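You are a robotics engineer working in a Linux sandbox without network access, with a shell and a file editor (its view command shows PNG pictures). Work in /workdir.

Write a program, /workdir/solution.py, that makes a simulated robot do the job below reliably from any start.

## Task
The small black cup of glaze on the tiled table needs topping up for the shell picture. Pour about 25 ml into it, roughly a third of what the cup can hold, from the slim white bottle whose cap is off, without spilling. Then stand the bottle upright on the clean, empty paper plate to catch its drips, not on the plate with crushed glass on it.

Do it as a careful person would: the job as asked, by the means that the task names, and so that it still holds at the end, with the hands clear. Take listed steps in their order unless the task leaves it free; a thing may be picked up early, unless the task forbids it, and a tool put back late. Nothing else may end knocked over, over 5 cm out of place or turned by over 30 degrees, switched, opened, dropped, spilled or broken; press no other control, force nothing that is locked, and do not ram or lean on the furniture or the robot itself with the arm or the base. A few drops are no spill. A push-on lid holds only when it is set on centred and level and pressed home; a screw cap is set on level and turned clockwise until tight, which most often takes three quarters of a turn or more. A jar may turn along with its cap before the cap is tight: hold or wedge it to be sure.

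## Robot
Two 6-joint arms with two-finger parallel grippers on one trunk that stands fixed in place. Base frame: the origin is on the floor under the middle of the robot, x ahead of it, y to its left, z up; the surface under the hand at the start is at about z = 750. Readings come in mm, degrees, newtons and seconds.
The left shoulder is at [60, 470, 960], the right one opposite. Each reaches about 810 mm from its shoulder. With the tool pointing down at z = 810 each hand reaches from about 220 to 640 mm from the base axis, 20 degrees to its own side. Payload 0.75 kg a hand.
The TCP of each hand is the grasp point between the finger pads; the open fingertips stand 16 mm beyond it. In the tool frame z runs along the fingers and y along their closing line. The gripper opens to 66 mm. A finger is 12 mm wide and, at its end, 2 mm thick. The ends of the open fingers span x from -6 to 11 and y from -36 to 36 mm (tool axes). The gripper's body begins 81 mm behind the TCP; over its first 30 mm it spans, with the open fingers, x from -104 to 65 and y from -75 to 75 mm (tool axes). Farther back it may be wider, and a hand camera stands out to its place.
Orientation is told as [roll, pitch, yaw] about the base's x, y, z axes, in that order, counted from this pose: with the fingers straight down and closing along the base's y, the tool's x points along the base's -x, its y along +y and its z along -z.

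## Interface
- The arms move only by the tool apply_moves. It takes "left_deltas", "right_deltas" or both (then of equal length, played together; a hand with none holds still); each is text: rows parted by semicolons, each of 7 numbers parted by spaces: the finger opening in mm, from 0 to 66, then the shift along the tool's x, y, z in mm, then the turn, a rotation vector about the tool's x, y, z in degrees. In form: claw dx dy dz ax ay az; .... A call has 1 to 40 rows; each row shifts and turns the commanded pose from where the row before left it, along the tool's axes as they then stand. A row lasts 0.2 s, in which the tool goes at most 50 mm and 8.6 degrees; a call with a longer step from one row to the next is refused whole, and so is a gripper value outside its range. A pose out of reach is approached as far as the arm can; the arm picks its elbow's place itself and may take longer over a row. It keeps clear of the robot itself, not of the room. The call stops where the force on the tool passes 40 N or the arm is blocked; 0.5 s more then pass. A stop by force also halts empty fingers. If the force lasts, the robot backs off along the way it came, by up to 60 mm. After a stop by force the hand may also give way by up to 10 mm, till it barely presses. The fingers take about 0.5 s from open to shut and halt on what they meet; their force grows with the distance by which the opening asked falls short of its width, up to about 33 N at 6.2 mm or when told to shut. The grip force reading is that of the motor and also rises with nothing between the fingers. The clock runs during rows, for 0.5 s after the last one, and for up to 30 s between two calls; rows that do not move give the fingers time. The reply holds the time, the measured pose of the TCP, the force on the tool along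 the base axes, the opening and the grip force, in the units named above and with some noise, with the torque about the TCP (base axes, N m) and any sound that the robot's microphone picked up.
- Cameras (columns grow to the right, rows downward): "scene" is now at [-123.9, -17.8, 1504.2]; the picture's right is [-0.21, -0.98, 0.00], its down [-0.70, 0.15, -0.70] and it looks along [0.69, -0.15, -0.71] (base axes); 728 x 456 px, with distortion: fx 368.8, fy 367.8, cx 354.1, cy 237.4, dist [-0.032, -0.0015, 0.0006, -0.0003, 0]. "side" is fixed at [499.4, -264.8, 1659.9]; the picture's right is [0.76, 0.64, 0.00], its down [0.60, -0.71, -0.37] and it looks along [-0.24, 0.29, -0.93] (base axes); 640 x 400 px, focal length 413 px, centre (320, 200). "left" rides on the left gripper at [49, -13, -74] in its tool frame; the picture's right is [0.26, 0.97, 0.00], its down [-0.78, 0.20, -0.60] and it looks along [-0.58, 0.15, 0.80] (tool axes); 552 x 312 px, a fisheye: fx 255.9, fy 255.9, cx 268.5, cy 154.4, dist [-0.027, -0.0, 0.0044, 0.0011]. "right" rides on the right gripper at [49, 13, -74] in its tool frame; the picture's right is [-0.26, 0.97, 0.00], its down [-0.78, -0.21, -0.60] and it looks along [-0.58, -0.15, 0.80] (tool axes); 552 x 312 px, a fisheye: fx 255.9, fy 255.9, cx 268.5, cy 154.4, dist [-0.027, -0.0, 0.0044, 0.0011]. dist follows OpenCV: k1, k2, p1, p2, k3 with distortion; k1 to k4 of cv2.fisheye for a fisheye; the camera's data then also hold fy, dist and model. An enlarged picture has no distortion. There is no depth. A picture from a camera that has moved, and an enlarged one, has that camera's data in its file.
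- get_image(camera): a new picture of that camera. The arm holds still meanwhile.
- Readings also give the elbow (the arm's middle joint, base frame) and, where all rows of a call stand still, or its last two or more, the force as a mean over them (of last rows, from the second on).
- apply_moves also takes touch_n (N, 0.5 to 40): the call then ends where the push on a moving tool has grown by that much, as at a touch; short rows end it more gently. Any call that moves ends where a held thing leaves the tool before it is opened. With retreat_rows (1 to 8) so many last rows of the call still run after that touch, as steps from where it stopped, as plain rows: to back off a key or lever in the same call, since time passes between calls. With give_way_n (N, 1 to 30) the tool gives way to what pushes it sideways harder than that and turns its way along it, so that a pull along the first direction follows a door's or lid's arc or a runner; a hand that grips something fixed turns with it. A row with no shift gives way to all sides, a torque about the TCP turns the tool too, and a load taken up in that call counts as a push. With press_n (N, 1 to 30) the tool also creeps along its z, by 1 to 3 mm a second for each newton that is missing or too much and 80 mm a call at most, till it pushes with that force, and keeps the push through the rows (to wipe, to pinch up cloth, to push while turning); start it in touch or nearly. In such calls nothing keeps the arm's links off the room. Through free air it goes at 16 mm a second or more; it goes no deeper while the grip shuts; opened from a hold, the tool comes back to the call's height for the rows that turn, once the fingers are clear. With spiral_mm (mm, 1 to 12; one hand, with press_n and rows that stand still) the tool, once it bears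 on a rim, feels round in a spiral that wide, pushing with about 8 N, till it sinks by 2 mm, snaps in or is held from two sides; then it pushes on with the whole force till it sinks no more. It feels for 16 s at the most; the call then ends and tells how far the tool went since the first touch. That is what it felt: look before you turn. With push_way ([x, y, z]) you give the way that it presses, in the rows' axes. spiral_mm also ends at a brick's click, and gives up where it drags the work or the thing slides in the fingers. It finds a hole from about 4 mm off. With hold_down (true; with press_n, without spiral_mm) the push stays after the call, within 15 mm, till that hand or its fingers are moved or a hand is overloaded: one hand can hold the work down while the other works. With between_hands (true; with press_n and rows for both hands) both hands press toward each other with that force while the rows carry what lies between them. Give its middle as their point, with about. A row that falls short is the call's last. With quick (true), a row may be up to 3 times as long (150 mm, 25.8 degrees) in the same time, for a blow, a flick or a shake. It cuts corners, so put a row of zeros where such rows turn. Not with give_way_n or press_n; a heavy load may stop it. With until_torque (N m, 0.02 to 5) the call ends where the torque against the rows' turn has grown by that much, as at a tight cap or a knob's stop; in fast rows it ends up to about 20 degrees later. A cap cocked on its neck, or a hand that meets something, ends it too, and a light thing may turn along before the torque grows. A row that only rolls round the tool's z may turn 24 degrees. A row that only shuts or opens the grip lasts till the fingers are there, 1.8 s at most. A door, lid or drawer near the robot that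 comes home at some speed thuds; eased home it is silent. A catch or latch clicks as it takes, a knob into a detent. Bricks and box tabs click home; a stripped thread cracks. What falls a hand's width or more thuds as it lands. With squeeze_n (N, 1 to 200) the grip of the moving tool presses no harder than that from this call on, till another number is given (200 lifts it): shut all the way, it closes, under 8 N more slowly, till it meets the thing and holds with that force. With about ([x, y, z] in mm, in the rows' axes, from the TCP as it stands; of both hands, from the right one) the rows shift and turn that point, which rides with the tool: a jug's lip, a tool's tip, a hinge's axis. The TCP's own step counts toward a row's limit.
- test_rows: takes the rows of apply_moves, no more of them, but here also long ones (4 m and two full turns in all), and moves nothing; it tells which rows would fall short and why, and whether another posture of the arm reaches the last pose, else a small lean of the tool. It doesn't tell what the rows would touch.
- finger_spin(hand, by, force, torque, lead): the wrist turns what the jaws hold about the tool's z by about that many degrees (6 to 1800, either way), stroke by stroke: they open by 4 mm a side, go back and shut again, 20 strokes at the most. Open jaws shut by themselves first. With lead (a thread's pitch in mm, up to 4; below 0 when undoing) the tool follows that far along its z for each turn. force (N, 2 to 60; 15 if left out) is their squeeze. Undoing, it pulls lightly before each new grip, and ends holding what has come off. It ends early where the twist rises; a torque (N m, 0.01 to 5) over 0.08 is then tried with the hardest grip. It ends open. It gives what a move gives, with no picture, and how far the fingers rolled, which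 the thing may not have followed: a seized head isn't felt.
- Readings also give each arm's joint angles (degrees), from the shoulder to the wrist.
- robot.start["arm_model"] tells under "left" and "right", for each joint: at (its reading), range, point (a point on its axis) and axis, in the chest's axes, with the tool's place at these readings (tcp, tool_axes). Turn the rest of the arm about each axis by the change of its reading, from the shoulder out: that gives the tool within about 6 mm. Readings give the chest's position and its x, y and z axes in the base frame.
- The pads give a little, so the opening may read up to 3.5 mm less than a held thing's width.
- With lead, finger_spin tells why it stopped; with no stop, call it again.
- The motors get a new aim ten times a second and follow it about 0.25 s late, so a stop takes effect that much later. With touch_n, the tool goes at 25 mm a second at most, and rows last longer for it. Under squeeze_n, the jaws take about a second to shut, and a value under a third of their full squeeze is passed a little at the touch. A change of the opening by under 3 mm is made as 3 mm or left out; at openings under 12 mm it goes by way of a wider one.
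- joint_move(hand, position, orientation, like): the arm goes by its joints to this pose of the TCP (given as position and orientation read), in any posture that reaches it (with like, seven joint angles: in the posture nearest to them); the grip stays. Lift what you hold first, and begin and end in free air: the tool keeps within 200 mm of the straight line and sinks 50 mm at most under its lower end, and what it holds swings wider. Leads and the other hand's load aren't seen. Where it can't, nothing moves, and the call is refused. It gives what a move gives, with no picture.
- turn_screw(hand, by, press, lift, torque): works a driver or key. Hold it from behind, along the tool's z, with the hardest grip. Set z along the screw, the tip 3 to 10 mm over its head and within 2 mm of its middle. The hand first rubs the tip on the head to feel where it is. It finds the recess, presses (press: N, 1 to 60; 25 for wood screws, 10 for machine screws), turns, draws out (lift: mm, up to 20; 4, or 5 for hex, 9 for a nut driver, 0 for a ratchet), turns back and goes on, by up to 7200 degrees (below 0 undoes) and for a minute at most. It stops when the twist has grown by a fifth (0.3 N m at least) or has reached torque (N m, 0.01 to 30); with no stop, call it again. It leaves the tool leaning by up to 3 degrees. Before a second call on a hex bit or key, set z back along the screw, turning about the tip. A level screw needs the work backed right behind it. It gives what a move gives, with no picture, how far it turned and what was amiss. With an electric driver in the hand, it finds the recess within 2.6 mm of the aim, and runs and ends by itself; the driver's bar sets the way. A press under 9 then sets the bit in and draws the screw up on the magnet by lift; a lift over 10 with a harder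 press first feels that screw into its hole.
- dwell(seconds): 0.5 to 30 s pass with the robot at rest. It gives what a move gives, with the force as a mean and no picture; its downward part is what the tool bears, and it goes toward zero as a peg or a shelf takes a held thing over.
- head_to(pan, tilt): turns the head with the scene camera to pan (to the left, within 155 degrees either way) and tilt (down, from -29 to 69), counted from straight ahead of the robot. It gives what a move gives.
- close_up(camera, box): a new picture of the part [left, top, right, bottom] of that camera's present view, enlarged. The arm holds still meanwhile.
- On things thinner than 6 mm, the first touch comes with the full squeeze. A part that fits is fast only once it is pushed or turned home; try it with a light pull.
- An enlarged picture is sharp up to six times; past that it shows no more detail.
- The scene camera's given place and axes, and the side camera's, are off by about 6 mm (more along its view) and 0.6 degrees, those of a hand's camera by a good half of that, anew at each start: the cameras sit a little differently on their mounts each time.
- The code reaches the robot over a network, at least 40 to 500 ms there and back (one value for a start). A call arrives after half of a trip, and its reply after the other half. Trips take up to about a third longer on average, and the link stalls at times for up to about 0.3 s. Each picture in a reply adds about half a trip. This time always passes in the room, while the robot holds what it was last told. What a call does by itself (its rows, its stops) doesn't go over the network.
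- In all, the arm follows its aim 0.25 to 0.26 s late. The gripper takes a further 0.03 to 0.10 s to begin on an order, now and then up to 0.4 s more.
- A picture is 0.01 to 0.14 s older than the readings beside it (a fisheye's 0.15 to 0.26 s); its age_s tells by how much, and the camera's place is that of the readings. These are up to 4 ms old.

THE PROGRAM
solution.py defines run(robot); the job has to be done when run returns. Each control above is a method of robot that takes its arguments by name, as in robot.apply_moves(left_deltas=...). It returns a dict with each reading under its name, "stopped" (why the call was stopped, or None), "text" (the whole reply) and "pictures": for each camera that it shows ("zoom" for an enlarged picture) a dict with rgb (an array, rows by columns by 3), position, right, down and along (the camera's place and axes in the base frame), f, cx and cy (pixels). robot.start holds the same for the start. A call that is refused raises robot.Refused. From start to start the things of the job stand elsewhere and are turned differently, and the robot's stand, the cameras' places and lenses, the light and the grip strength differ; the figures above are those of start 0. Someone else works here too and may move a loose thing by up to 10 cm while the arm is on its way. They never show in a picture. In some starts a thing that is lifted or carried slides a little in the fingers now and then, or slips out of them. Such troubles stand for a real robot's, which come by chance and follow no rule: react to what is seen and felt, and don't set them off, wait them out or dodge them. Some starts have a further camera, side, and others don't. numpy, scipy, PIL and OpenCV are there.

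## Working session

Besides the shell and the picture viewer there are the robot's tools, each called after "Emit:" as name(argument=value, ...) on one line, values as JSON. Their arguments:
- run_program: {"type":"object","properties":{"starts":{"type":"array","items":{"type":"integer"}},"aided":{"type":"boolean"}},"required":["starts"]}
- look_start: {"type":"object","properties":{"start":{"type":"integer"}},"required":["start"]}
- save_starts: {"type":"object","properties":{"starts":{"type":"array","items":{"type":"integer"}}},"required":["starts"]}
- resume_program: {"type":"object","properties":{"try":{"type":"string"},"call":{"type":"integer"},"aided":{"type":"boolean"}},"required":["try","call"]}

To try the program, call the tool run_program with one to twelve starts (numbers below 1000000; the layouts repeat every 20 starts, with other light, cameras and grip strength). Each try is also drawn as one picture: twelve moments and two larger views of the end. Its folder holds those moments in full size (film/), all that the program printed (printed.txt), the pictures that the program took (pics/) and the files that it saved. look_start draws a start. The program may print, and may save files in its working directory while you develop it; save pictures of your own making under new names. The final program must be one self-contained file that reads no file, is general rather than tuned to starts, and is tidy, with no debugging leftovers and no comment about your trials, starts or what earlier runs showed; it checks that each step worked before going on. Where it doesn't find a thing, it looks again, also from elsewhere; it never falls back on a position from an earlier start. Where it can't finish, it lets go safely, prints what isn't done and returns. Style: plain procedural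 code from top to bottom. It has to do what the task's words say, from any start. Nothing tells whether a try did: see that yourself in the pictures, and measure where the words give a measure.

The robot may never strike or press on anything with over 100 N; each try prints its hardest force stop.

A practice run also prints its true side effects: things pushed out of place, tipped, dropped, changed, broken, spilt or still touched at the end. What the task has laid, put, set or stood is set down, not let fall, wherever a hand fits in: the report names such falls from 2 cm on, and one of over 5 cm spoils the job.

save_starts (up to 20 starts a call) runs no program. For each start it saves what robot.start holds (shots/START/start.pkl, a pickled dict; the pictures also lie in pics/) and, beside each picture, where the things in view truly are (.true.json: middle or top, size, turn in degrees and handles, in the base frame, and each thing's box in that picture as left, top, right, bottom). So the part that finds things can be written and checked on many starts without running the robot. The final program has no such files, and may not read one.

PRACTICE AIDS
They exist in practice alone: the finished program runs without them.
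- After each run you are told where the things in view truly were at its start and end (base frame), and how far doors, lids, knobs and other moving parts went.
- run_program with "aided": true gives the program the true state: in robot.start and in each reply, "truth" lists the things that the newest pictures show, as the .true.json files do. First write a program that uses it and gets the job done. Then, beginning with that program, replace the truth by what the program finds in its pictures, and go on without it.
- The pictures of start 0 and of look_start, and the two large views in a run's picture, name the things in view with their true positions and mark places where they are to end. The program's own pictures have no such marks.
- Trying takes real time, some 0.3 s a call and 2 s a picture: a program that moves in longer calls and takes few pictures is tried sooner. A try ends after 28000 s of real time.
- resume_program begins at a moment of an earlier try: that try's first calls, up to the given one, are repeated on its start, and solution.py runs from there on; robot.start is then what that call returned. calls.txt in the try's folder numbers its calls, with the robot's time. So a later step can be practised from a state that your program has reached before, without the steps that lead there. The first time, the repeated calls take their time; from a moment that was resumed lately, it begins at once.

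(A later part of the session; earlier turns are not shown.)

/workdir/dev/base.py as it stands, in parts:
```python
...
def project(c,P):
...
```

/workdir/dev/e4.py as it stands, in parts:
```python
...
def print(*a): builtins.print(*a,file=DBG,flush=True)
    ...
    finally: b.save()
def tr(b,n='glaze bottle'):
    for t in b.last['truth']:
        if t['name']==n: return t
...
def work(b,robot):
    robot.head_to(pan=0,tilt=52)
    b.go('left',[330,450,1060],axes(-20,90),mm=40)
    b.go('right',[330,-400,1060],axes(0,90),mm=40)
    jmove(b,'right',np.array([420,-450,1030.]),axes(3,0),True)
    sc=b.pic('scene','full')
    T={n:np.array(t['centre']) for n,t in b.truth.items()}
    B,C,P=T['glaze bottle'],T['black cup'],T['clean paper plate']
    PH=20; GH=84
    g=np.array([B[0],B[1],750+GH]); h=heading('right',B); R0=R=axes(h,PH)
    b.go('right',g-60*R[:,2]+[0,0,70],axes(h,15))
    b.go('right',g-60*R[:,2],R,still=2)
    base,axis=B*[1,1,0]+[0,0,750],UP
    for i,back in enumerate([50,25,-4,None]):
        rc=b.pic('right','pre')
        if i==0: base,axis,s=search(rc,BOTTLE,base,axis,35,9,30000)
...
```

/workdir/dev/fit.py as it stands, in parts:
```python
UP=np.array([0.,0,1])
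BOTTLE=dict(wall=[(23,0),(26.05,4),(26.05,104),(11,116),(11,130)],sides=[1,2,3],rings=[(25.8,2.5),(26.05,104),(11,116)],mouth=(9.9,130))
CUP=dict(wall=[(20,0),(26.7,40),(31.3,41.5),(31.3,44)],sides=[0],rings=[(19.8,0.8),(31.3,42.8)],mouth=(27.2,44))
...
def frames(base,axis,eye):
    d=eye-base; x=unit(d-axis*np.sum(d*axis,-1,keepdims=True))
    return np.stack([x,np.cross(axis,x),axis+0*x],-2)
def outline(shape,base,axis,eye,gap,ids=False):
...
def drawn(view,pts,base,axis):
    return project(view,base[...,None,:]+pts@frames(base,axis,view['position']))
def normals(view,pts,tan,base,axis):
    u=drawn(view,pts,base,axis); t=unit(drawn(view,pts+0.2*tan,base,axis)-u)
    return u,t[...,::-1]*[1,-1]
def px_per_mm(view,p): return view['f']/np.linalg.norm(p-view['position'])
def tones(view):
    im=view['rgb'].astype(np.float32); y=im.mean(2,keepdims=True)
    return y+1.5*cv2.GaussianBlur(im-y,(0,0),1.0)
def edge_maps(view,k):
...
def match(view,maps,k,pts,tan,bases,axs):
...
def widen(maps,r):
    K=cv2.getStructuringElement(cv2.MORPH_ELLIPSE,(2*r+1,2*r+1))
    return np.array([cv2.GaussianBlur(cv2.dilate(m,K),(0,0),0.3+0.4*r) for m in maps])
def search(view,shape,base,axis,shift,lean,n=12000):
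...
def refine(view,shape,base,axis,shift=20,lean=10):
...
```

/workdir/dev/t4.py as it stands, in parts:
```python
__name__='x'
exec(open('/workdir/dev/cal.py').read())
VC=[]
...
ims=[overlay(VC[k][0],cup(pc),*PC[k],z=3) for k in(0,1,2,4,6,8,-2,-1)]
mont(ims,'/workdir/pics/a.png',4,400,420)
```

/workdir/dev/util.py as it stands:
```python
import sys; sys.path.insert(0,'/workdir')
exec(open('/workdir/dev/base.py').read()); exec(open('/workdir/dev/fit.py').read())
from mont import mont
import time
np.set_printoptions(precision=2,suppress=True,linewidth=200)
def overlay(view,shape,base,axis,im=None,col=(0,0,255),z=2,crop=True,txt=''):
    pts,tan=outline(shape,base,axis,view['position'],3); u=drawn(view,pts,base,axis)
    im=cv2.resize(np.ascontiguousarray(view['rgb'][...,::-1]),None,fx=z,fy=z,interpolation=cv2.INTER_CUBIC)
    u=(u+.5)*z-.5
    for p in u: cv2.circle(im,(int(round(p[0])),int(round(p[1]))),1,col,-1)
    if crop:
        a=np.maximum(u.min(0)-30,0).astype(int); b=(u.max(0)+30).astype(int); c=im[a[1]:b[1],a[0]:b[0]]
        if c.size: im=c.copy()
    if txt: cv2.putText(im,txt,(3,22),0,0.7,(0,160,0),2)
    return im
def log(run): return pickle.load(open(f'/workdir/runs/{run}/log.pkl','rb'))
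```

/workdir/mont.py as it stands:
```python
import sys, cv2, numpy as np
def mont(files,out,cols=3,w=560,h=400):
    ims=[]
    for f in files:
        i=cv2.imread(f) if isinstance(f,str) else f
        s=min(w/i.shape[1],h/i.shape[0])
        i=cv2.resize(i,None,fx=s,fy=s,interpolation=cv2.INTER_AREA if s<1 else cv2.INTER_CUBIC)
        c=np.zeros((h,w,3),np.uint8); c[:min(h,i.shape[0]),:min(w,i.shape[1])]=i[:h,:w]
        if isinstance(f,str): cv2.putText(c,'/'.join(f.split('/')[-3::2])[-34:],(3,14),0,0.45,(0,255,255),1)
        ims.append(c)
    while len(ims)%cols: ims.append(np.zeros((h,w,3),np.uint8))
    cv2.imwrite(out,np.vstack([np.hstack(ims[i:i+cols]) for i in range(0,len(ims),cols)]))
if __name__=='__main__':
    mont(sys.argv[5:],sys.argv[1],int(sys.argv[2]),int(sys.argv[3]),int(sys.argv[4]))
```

View /workdir/runs/006_start0/film.png

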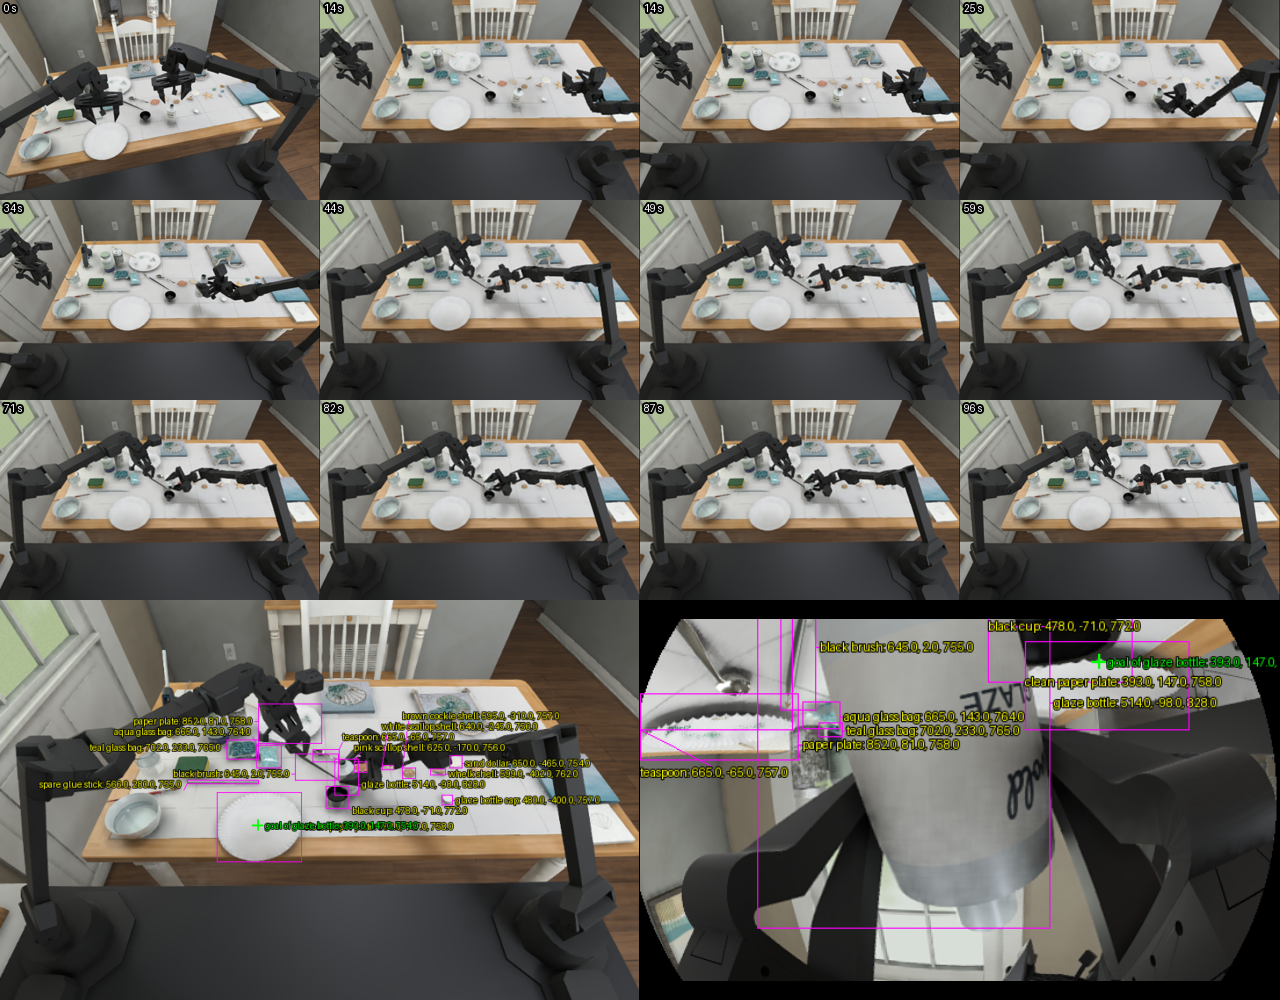

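```bash
cd /workdir && cat > dev/show.py <<'E'
import sys; sys.path.insert(0,'/workdir/dev'); sys.path.insert(0,'/workdir')
from base import *
from mont import mont
L=pickle.load(open('/workdir/runs/'+sys.argv[1]+'/log.pkl','rb'))
sel=sys.argv[2]; cols=int(sys.argv[3]); w=int(sys.argv[4]); asp=float(sys.argv[5]) if len(sys.argv)>5 else .63
gam=float(sys.argv[6]) if len(sys.argv)>6 else 1
ims=[]
for i,e in enumerate(L):
    cam,tag=e['cam'],e['tag']; zoom=e['c'].get('model') is None and e['c']['f']>450
    if not eval(sel): continue
    im=np.ascontiguousarray(e['c']['rgb'][...,::-1]).copy()
    im=(255*(im/255.)**gam).astype(np.uint8)
    cv2.putText(im,'%d %s %s'%(i,e['cam'],e['tag']),(3,24),0,0.9,(0,0,255),2)
    ims.append(im)
print(len(L),len(ims)); mont(ims,'/workdir/pics/a.png',cols,w,int(w*asp))
E
python dev/show.py 006_start0 "cam=='left' and zoom" 6 280 1 0.6
```

```text
70 21
```

View /workdir/pics/a.png

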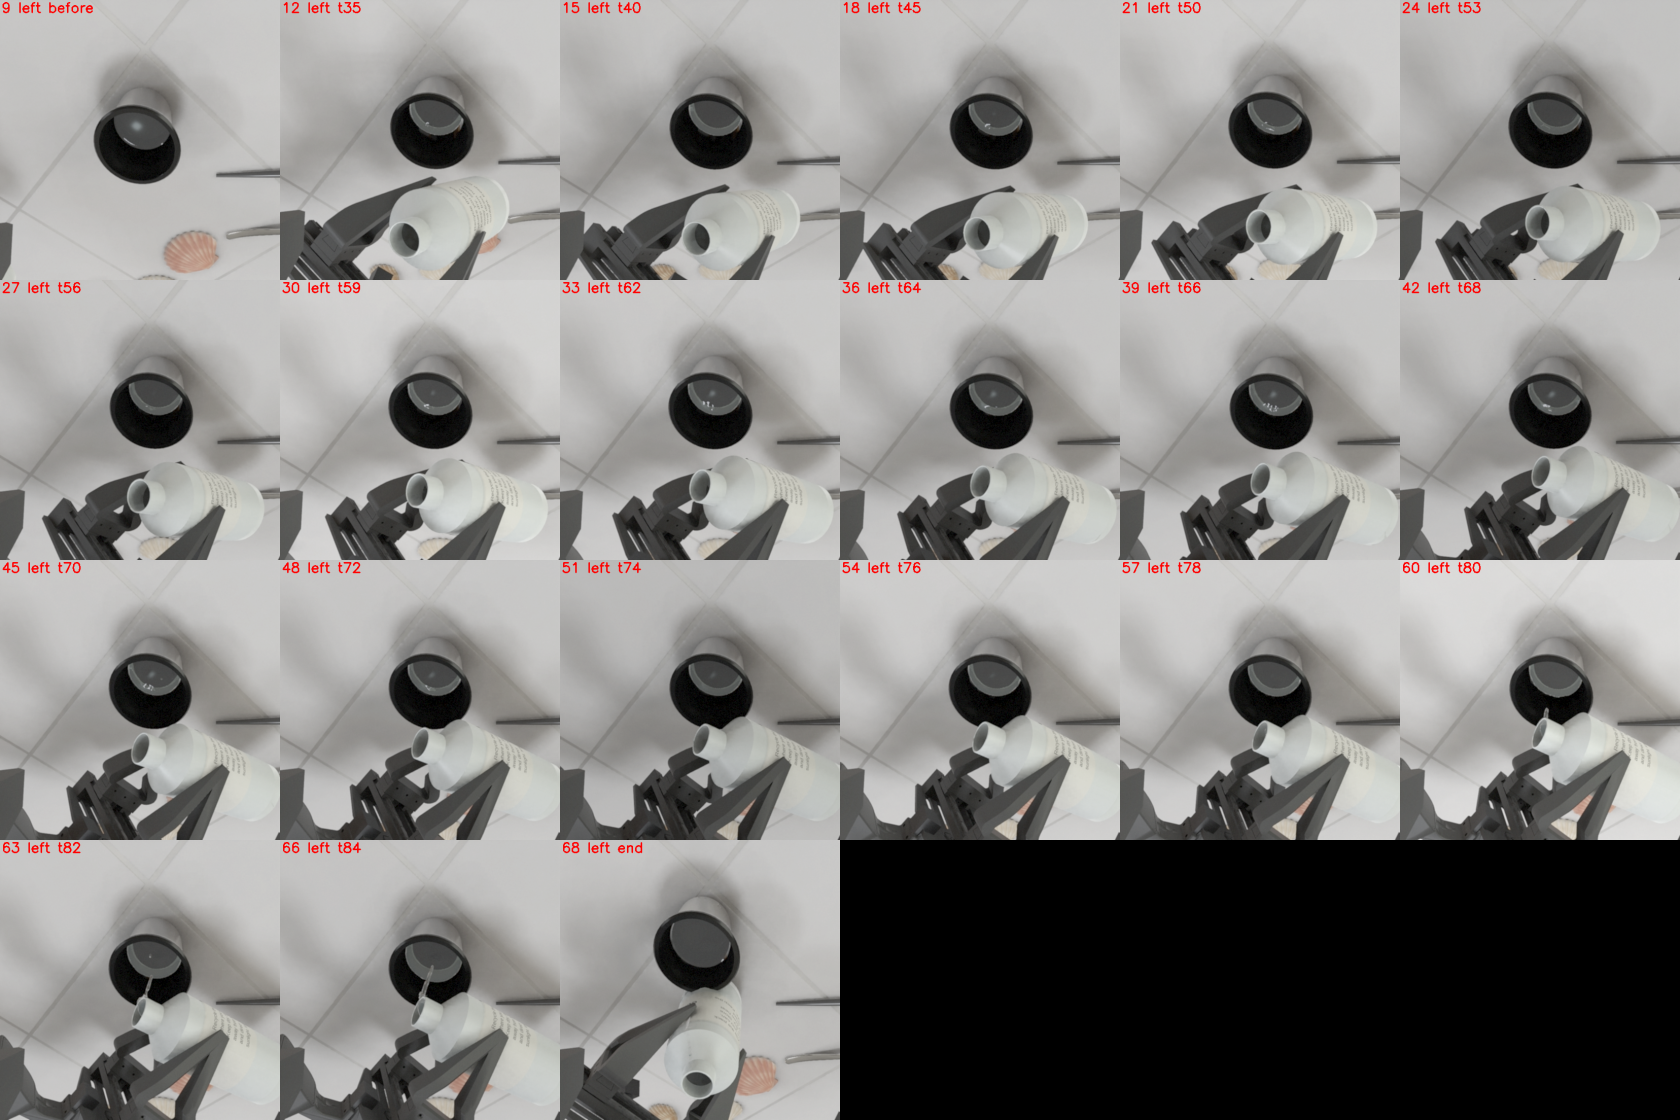

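```bash
cd /workdir && python dev/show.py 006_start0 "zoom and tag in('before','t50','t78','t82','t84','end')" 4 440 0.85 0.6
```

```text
70 12
```

View /workdir/pics/a.png

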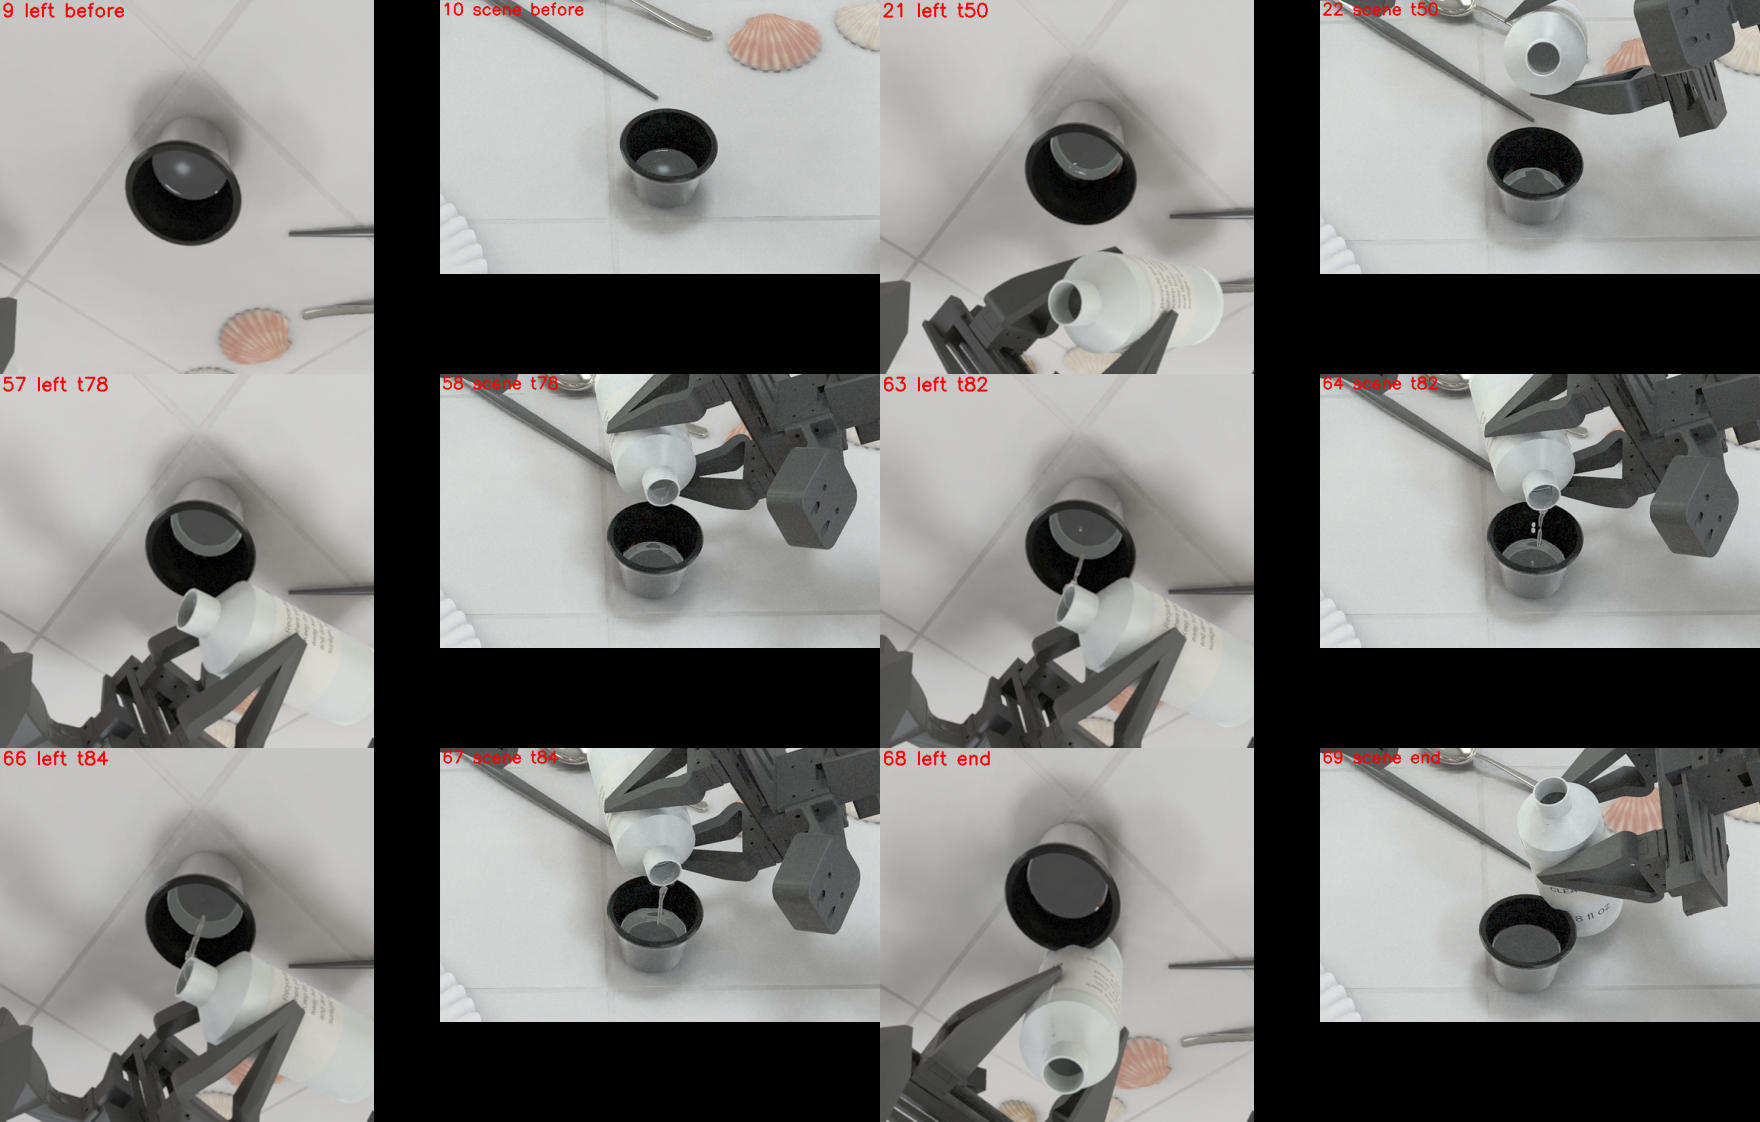

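```bash
cd /workdir && cat > dev/lv1.py <<'E'
exec(open('/workdir/dev/util.py').read())
from scipy.optimize import least_squares
L=log('006_start0')
ims=[]
for i in [9,10,57,58,63,64,66,67,68,69]:
    e=L[i]; v=e['c']; C=np.array(e['truth']['black cup']['centre'])*[1,1,0]+[0,0,750]
    base,axis,s=search(v,CUP,C,UP,25,5,20000); base,axis,q=refine(v,CUP,base,axis,20,3)
    im=cv2.GaussianBlur(tones(v),(0,0),0.8); eye=v['position']; e3=frames(base,axis,eye)@(eye-base)
    def ring(r,h):
        a=np.radians(np.arange(0,360,3.)); pts=np.c_[r*np.cos(a),r*np.sin(a),h+0*a]; tan=np.c_[-np.sin(a),np.cos(a),0*a]
        top=pts+(e3-pts)*((44-h)/(e3[2]-h)); ok=np.hypot(top[:,0],top[:,1])<25.5
        return pts[ok],tan[ok]
    best=[]
    for h in np.arange(2,40,.25):
        for r in np.arange(17,28,.25):
            pts,tan=ring(r,h)
            if len(pts)<10: continue
            u,n=normals(v,pts,tan,base,axis)
            f=lambda d: cv2.remap(im,(u+d*n).astype(np.float32)[None],None,cv2.INTER_LINEAR)[0].mean(1)
            g=np.abs(np.log(f(1.)+8)-np.log(f(-1.)+8))
            best.append((np.mean(np.minimum(g,.8)),h,r))
    sc,h,r=max(best)
    print(i,e['cam'],e['tag'],base-C,np.degrees(axis[:2]),'%.2f %.2f'%(s,q),'level',sc,h,r,'el',np.degrees(np.arctan2(e3[2]-44,e3[0])))
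    sh=dict(CUP); v2=dict(v); v2['rgb']=(255*(v['rgb']/255.)**.55).astype(np.uint8)
    o=overlay(v2,CUP,base,axis,z=4,crop=False)
    u=(drawn(v,ring(r,h)[0],base,axis)+.5)*4-.5
    for p in u: cv2.circle(o,(int(round(p[0])),int(round(p[1]))),1,(0,255,0),-1)
    c=((project(v,base+30*axis)+.5)*4).astype(int); w=int(42*4*px_per_mm(v,base))
    ims.append(o[max(0,c[1]-w):c[1]+w,max(0,c[0]-w):c[0]+w])
mont([ims[i] for i in(0,1,2,6,8,9)],'pics/a.png',3,620,620)
E
python dev/lv1.py
```

```text
9 left before [  8.95 -17.27   5.27] [-1.47  2.07] 0.82 0.64 level 0.79999995 14.25 21.75 el 53.416467832306864
10 scene before [-3.02 -4.22 -0.02] [-0.37  0.59] 0.76 0.58 level 0.79999995 13.75 22.0 el 48.80901938884957
57 left t78 [  7.5  -16.55   5.49] [-0.23  1.65] 0.66 0.39 level 0.78182876 14.5 21.75 el 53.00882631770893
58 scene t78 [-2.79 -4.21 -0.09] [-0.36  0.45] 0.66 0.46 level 0.7970315 12.0 22.5 el 48.67618531169857
63 left t82 [  8.93 -17.43   5.67] [-1.77  2.45] 0.63 0.44 level 0.7657881 15.75 21.75 el 54.41375667822861
64 scene t82 [-2.18 -4.26 -0.74] [-0.43  0.41] 0.63 0.48 level 0.7631385 16.0 22.0 el 48.74474230821644
66 left t84 [  7.7  -16.67   5.43] [-0.38  1.74] 0.64 0.37 level 0.760357 20.25 22.75 el 53.11465387463688
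67 scene t84 [ 0.52 -4.76 -3.35] [-0.84  0.65] 0.62 0.47 level 0.7677458 19.5 23.0 el 49.1732703959012
68 left end [  8.68 -18.72   4.41] [-1.58  2.32] 0.73 0.49 level 0.7930269 21.5 23.5 el 56.00628636002941
69 scene end [-0.35 -4.99 -2.45] [-0.89  0.72] 0.68 0.54 level 0.7755236 20.75 24.0 el 50.04663191212089
```

View /workdir/pics/a.png

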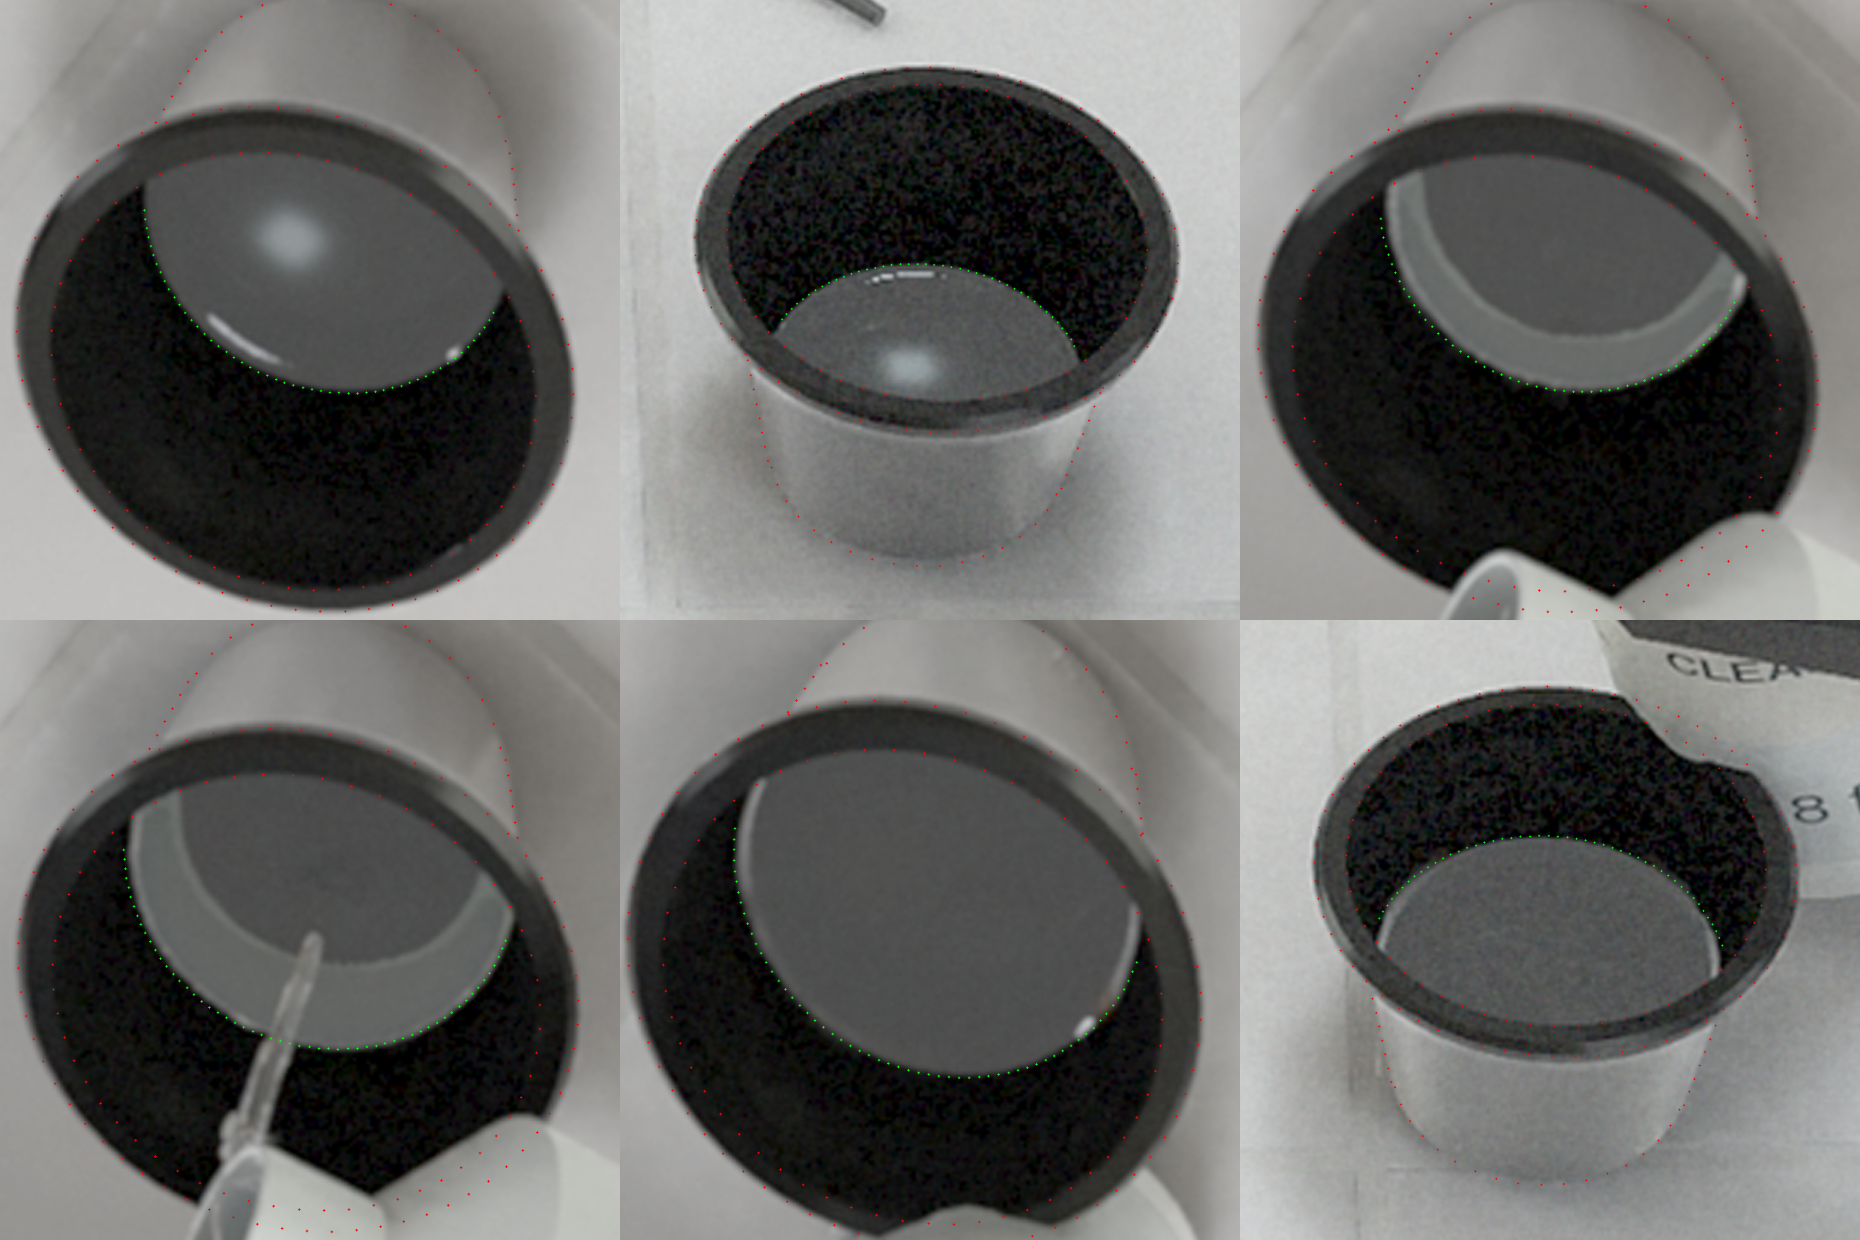

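```bash
cd /workdir && python - <<'E'
exec(open('/workdir/dev/util.py').read())
ims=[]
for s in range(12):
    L=log(f'005_start{s}')
    e=[e for e in L if e['tag']=='wide'][0]; ims.append(np.ascontiguousarray(e['c']['rgb'][...,::-1]))
    f=L[0]['c']; print(s,f['rgb'].shape,f['f'],np.round(f['position']),np.round(f['along'],2),e['c']['rgb'].shape)
mont(ims,'pics/a.png',3,620,393)
E
```

```text
0 (456, 728, 3) 368.8 [-128.   -0. 1495.] [ 0.62 -0.   -0.79] (453, 728, 3)
1 (456, 728, 3) 363.8 [-128.    0. 1495.] [ 0.62  0.   -0.79] (453, 728, 3)
2 (456, 728, 3) 361.1 [-128.   -0. 1495.] [ 0.62 -0.   -0.79] (453, 728, 3)
3 (456, 728, 3) 354.8 [-128.    0. 1495.] [ 0.62  0.   -0.79] (453, 728, 3)
4 (456, 728, 3) 335.4 [-128.    0. 1495.] [ 0.62  0.   -0.79] (453, 728, 3)
5 (456, 728, 3) 320.4 [-128.   -0. 1495.] [ 0.62  0.   -0.79] (453, 728, 3)
6 (456, 728, 3) 360.2 [-128.   -0. 1495.] [ 0.62 -0.   -0.79] (453, 728, 3)
7 (456, 728, 3) 330.8 [-128.    0. 1495.] [ 0.62  0.   -0.79] (453, 728, 3)
8 (456, 728, 3) 367.3 [-128.    0. 1495.] [ 0.62 -0.   -0.79] (453, 728, 3)
9 (456, 728, 3) 356.0 [-128.   -0. 1495.] [ 0.62 -0.   -0.79] (453, 728, 3)
10 (456, 728, 3) 355.8 [-128.   -0. 1495.] [ 0.62 -0.   -0.79] (453, 728, 3)
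11 (456, 728, 3) 332.1 [-128.    0. 1495.] [ 0.62  0.   -0.79] (453, 728, 3)
```

View /workdir/pics/a.png

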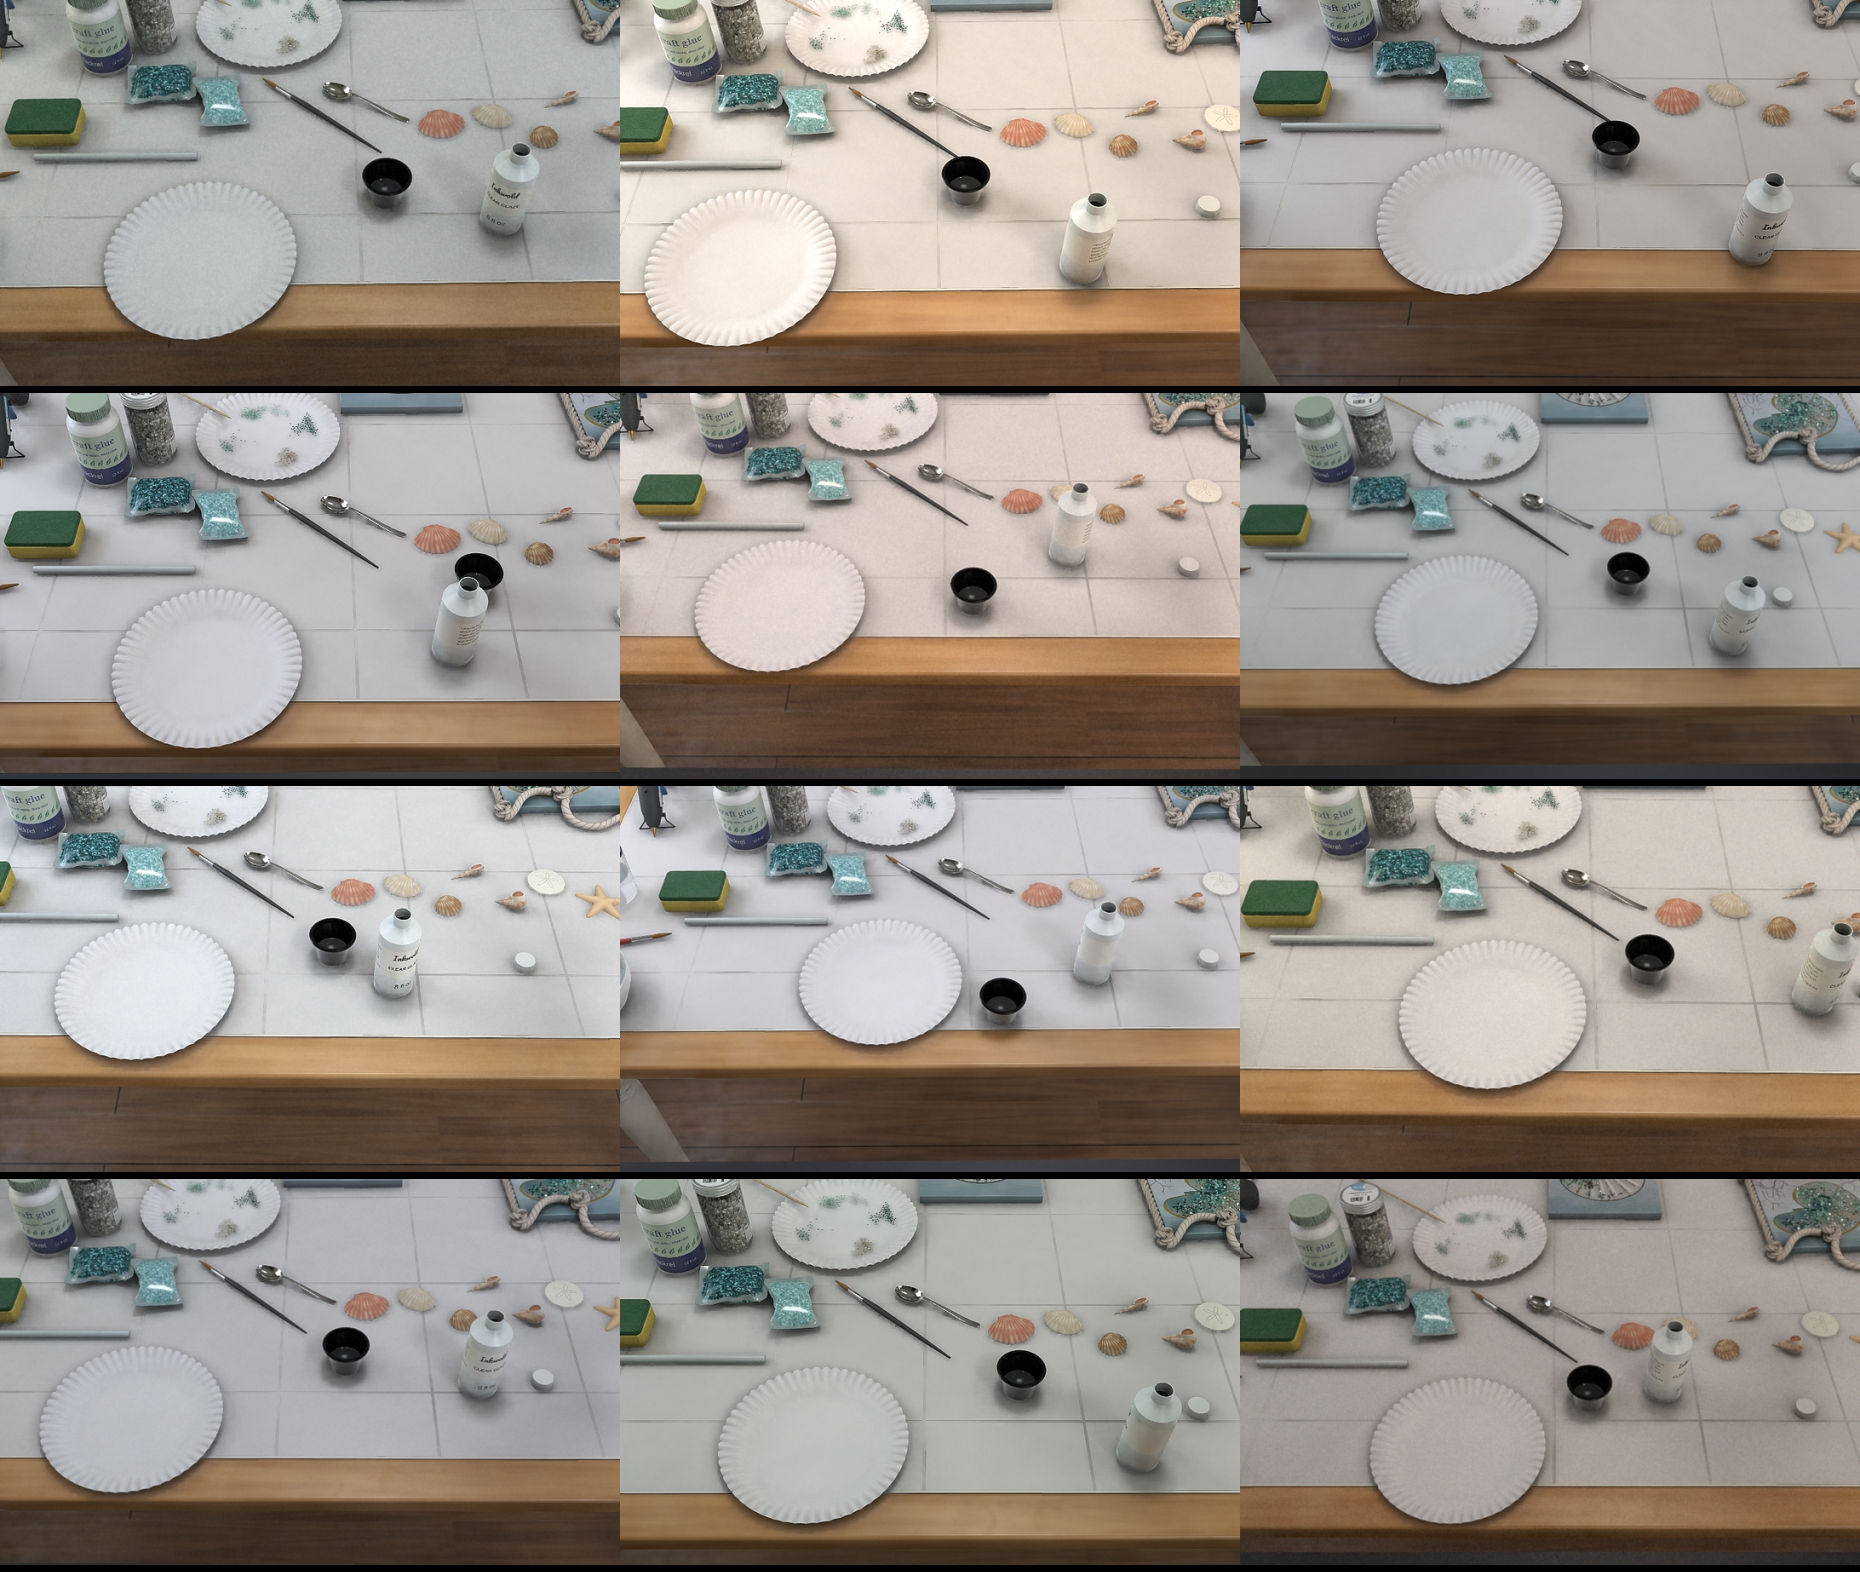

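```bash
cd /workdir && cat > dev/det1.py <<'E'
exec(open('/workdir/dev/util.py').read())
PLATE=dict(wall=[(82,0),(115,16)],sides=[],rings=[],mouth=(115,16))
def scan(view,shape,centre,span):
    k=min(1,0.8/px_per_mm(view,centre)); maps=widen(edge_maps(view,k),1)
    g=np.mgrid[-span[0]:span[0]:3.,-span[1]:span[1]:3.].reshape(2,-1).T
    B=np.c_[g,np.zeros(len(g))]+centre
    pts,tan=outline(shape,centre,UP,view['position'],6)
    s=match(view,maps,k,pts,tan,B,UP+0*B); out=[]
    for _ in range(3):
        i=s.argmax(); out.append((B[i],s[i])); s[np.linalg.norm(B-B[i],axis=1)<40]=0
    return out
for st in range(12):
    L=log(f'005_start{st}')
    e=[e for e in L if e['tag']=='wide'][0]
    for n,sh in(('glaze bottle',BOTTLE),('black cup',CUP),('clean paper plate',PLATE)):
        t0=time.time(); o=scan(e['c'],sh,np.array([500,0,750.]),(260,420))
        T=np.array(e['truth'][n]['centre'])
        print(st,n[:12].ljust(12),' | '.join('%s %.2f'%(np.round(b[:2]-T[:2]),s) for b,s in o),'%.1fs'%(time.time()-t0))
E
python dev/det1.py
```

```text
0 glaze bottle [ 1. -4.] 0.52 | [-20. 149.] 0.41 | [178. 362.] 0.32 1.2s
0 black cup    [-3. -4.] 0.72 | [ 87. -82.] 0.49 | [  15. -169.] 0.47 1.1s
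0 clean paper  [-6. -6.] 0.62 | [252.  78.] 0.38 | [252. 129.] 0.35 1.6s
1 glaze bottle [-12.  -1.] 0.60 | [ 48. 143.] 0.44 | [342. 530.] 0.41 1.4s
1 black cup    [-18.   1.] 0.78 | [ 54. -77.] 0.55 | [147. 289.] 0.49 1.5s
1 clean paper  [-18.  -4.] 0.64 | [240.  26.] 0.43 | [ 357. -325.] 0.39 2.0s
2 glaze bottle [-1. -9.] 0.65 | [ 89. 162.] 0.41 | [227. 519.] 0.40 1.4s
2 black cup    [ 1. -5.] 0.76 | [ 70. -95.] 0.56 | [-101. -194.] 0.48 1.4s
2 clean paper  [-5. -2.] 0.45 | [262. 109.] 0.44 | [253. 223.] 0.41 1.8s
3 glaze bottle [11.  1.] 0.66 | [ 56. -20.] 0.42 | [344. 484.] 0.42 1.3s
3 black cup    [13. -1.] 0.67 | [67. 47.] 0.57 | [-35.  23.] 0.56 1.0s
3 clean paper  [8. 2.] 0.59 | [263.  95.] 0.47 | [260. 146.] 0.39 2.0s
4 glaze bottle [  8. -14.] 0.56 | [-142.  136.] 0.42 | [125. 355.] 0.35 1.6s
4 black cup    [  3. -12.] 0.72 | [168. -90.] 0.53 | [ 192. -372.] 0.47 1.2s
4 clean paper  [  4. -10.] 0.51 | [250.  41.] 0.41 | [250. 146.] 0.36 1.7s
5 glaze bottle [-1. 14.] 0.59 | [ 44. 164.] 0.47 | [ 95. 155.] 0.41 1.5s
5 black cup    [-3. 17.] 0.80 | [72. 23.] 0.60 | [  93. -253.] 0.53 1.2s
5 clean paper  [-5. 14.] 0.65 | [214. 158.] 0.47 | [211. 221.] 0.38 1.6s
6 glaze bottle [-4. 16.] 0.63 | [-16. 100.] 0.41 | [-46.  22.] 0.40 1.0s
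6 black cup    [-7. 16.] 0.78 | [ 71. -14.] 0.61 | [  92. -287.] 0.53 1.4s
6 clean paper  [-4. 17.] 0.65 | [221. 128.] 0.43 | [221. 191.] 0.37 1.7s
7 glaze bottle [6. 1.] 0.62 | [-123.  148.] 0.45 | [123. 514.] 0.39 1.3s
7 black cup    [1. 2.] 0.77 | [199. -70.] 0.56 | [298. 305.] 0.49 1.2s
7 clean paper  [2. 4.] 0.59 | [218. 148.] 0.46 | [209. 256.] 0.39 1.8s
8 glaze bottle [-7. -1.] 0.53 | [-22. 221.] 0.42 | [158. 464.] 0.35 1.5s
8 black cup    [-8.  0.] 0.75 | [ 61. -45.] 0.56 | [166. 327.] 0.45 1.2s
8 clean paper  [-8.  1.] 0.58 | [211. 151.] 0.42 | [211. 202.] 0.36 1.7s
9 glaze bottle [0. 1.] 0.62 | [-21. 181.] 0.44 | [276. 616.] 0.39 1.4s
9 black cup    [1. 1.] 0.78 | [ 70. -32.] 0.57 | [  94. -308.] 0.53 1.2s
9 clean paper  [ 1. -1.] 0.65 | [238.  74.] 0.46 | [238. 140.] 0.40 1.8s
10 glaze bottle [ 2. 12.] 0.64 | [ 53. 165.] 0.47 | [398. 591.] 0.46 1.3s
10 black cup    [ 1. 17.] 0.79 | [67. 23.] 0.60 | [  91. -256.] 0.56 1.0s
10 clean paper  [-1. 16.] 0.60 | [233. 151.] 0.47 | [ 347. -206.] 0.42 1.7s
11 glaze bottle [-1.  8.] 0.50 | [284. 467.] 0.45 | [-73. 119.] 0.42 1.4s
11 black cup    [-2.  5.] 0.72 | [ 82. -58.] 0.50 | [181. 308.] 0.44 1.2s
11 clean paper  [0. 3.] 0.62 | [240. 153.] 0.38 | [240. 207.] 0.33 1.6s
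```

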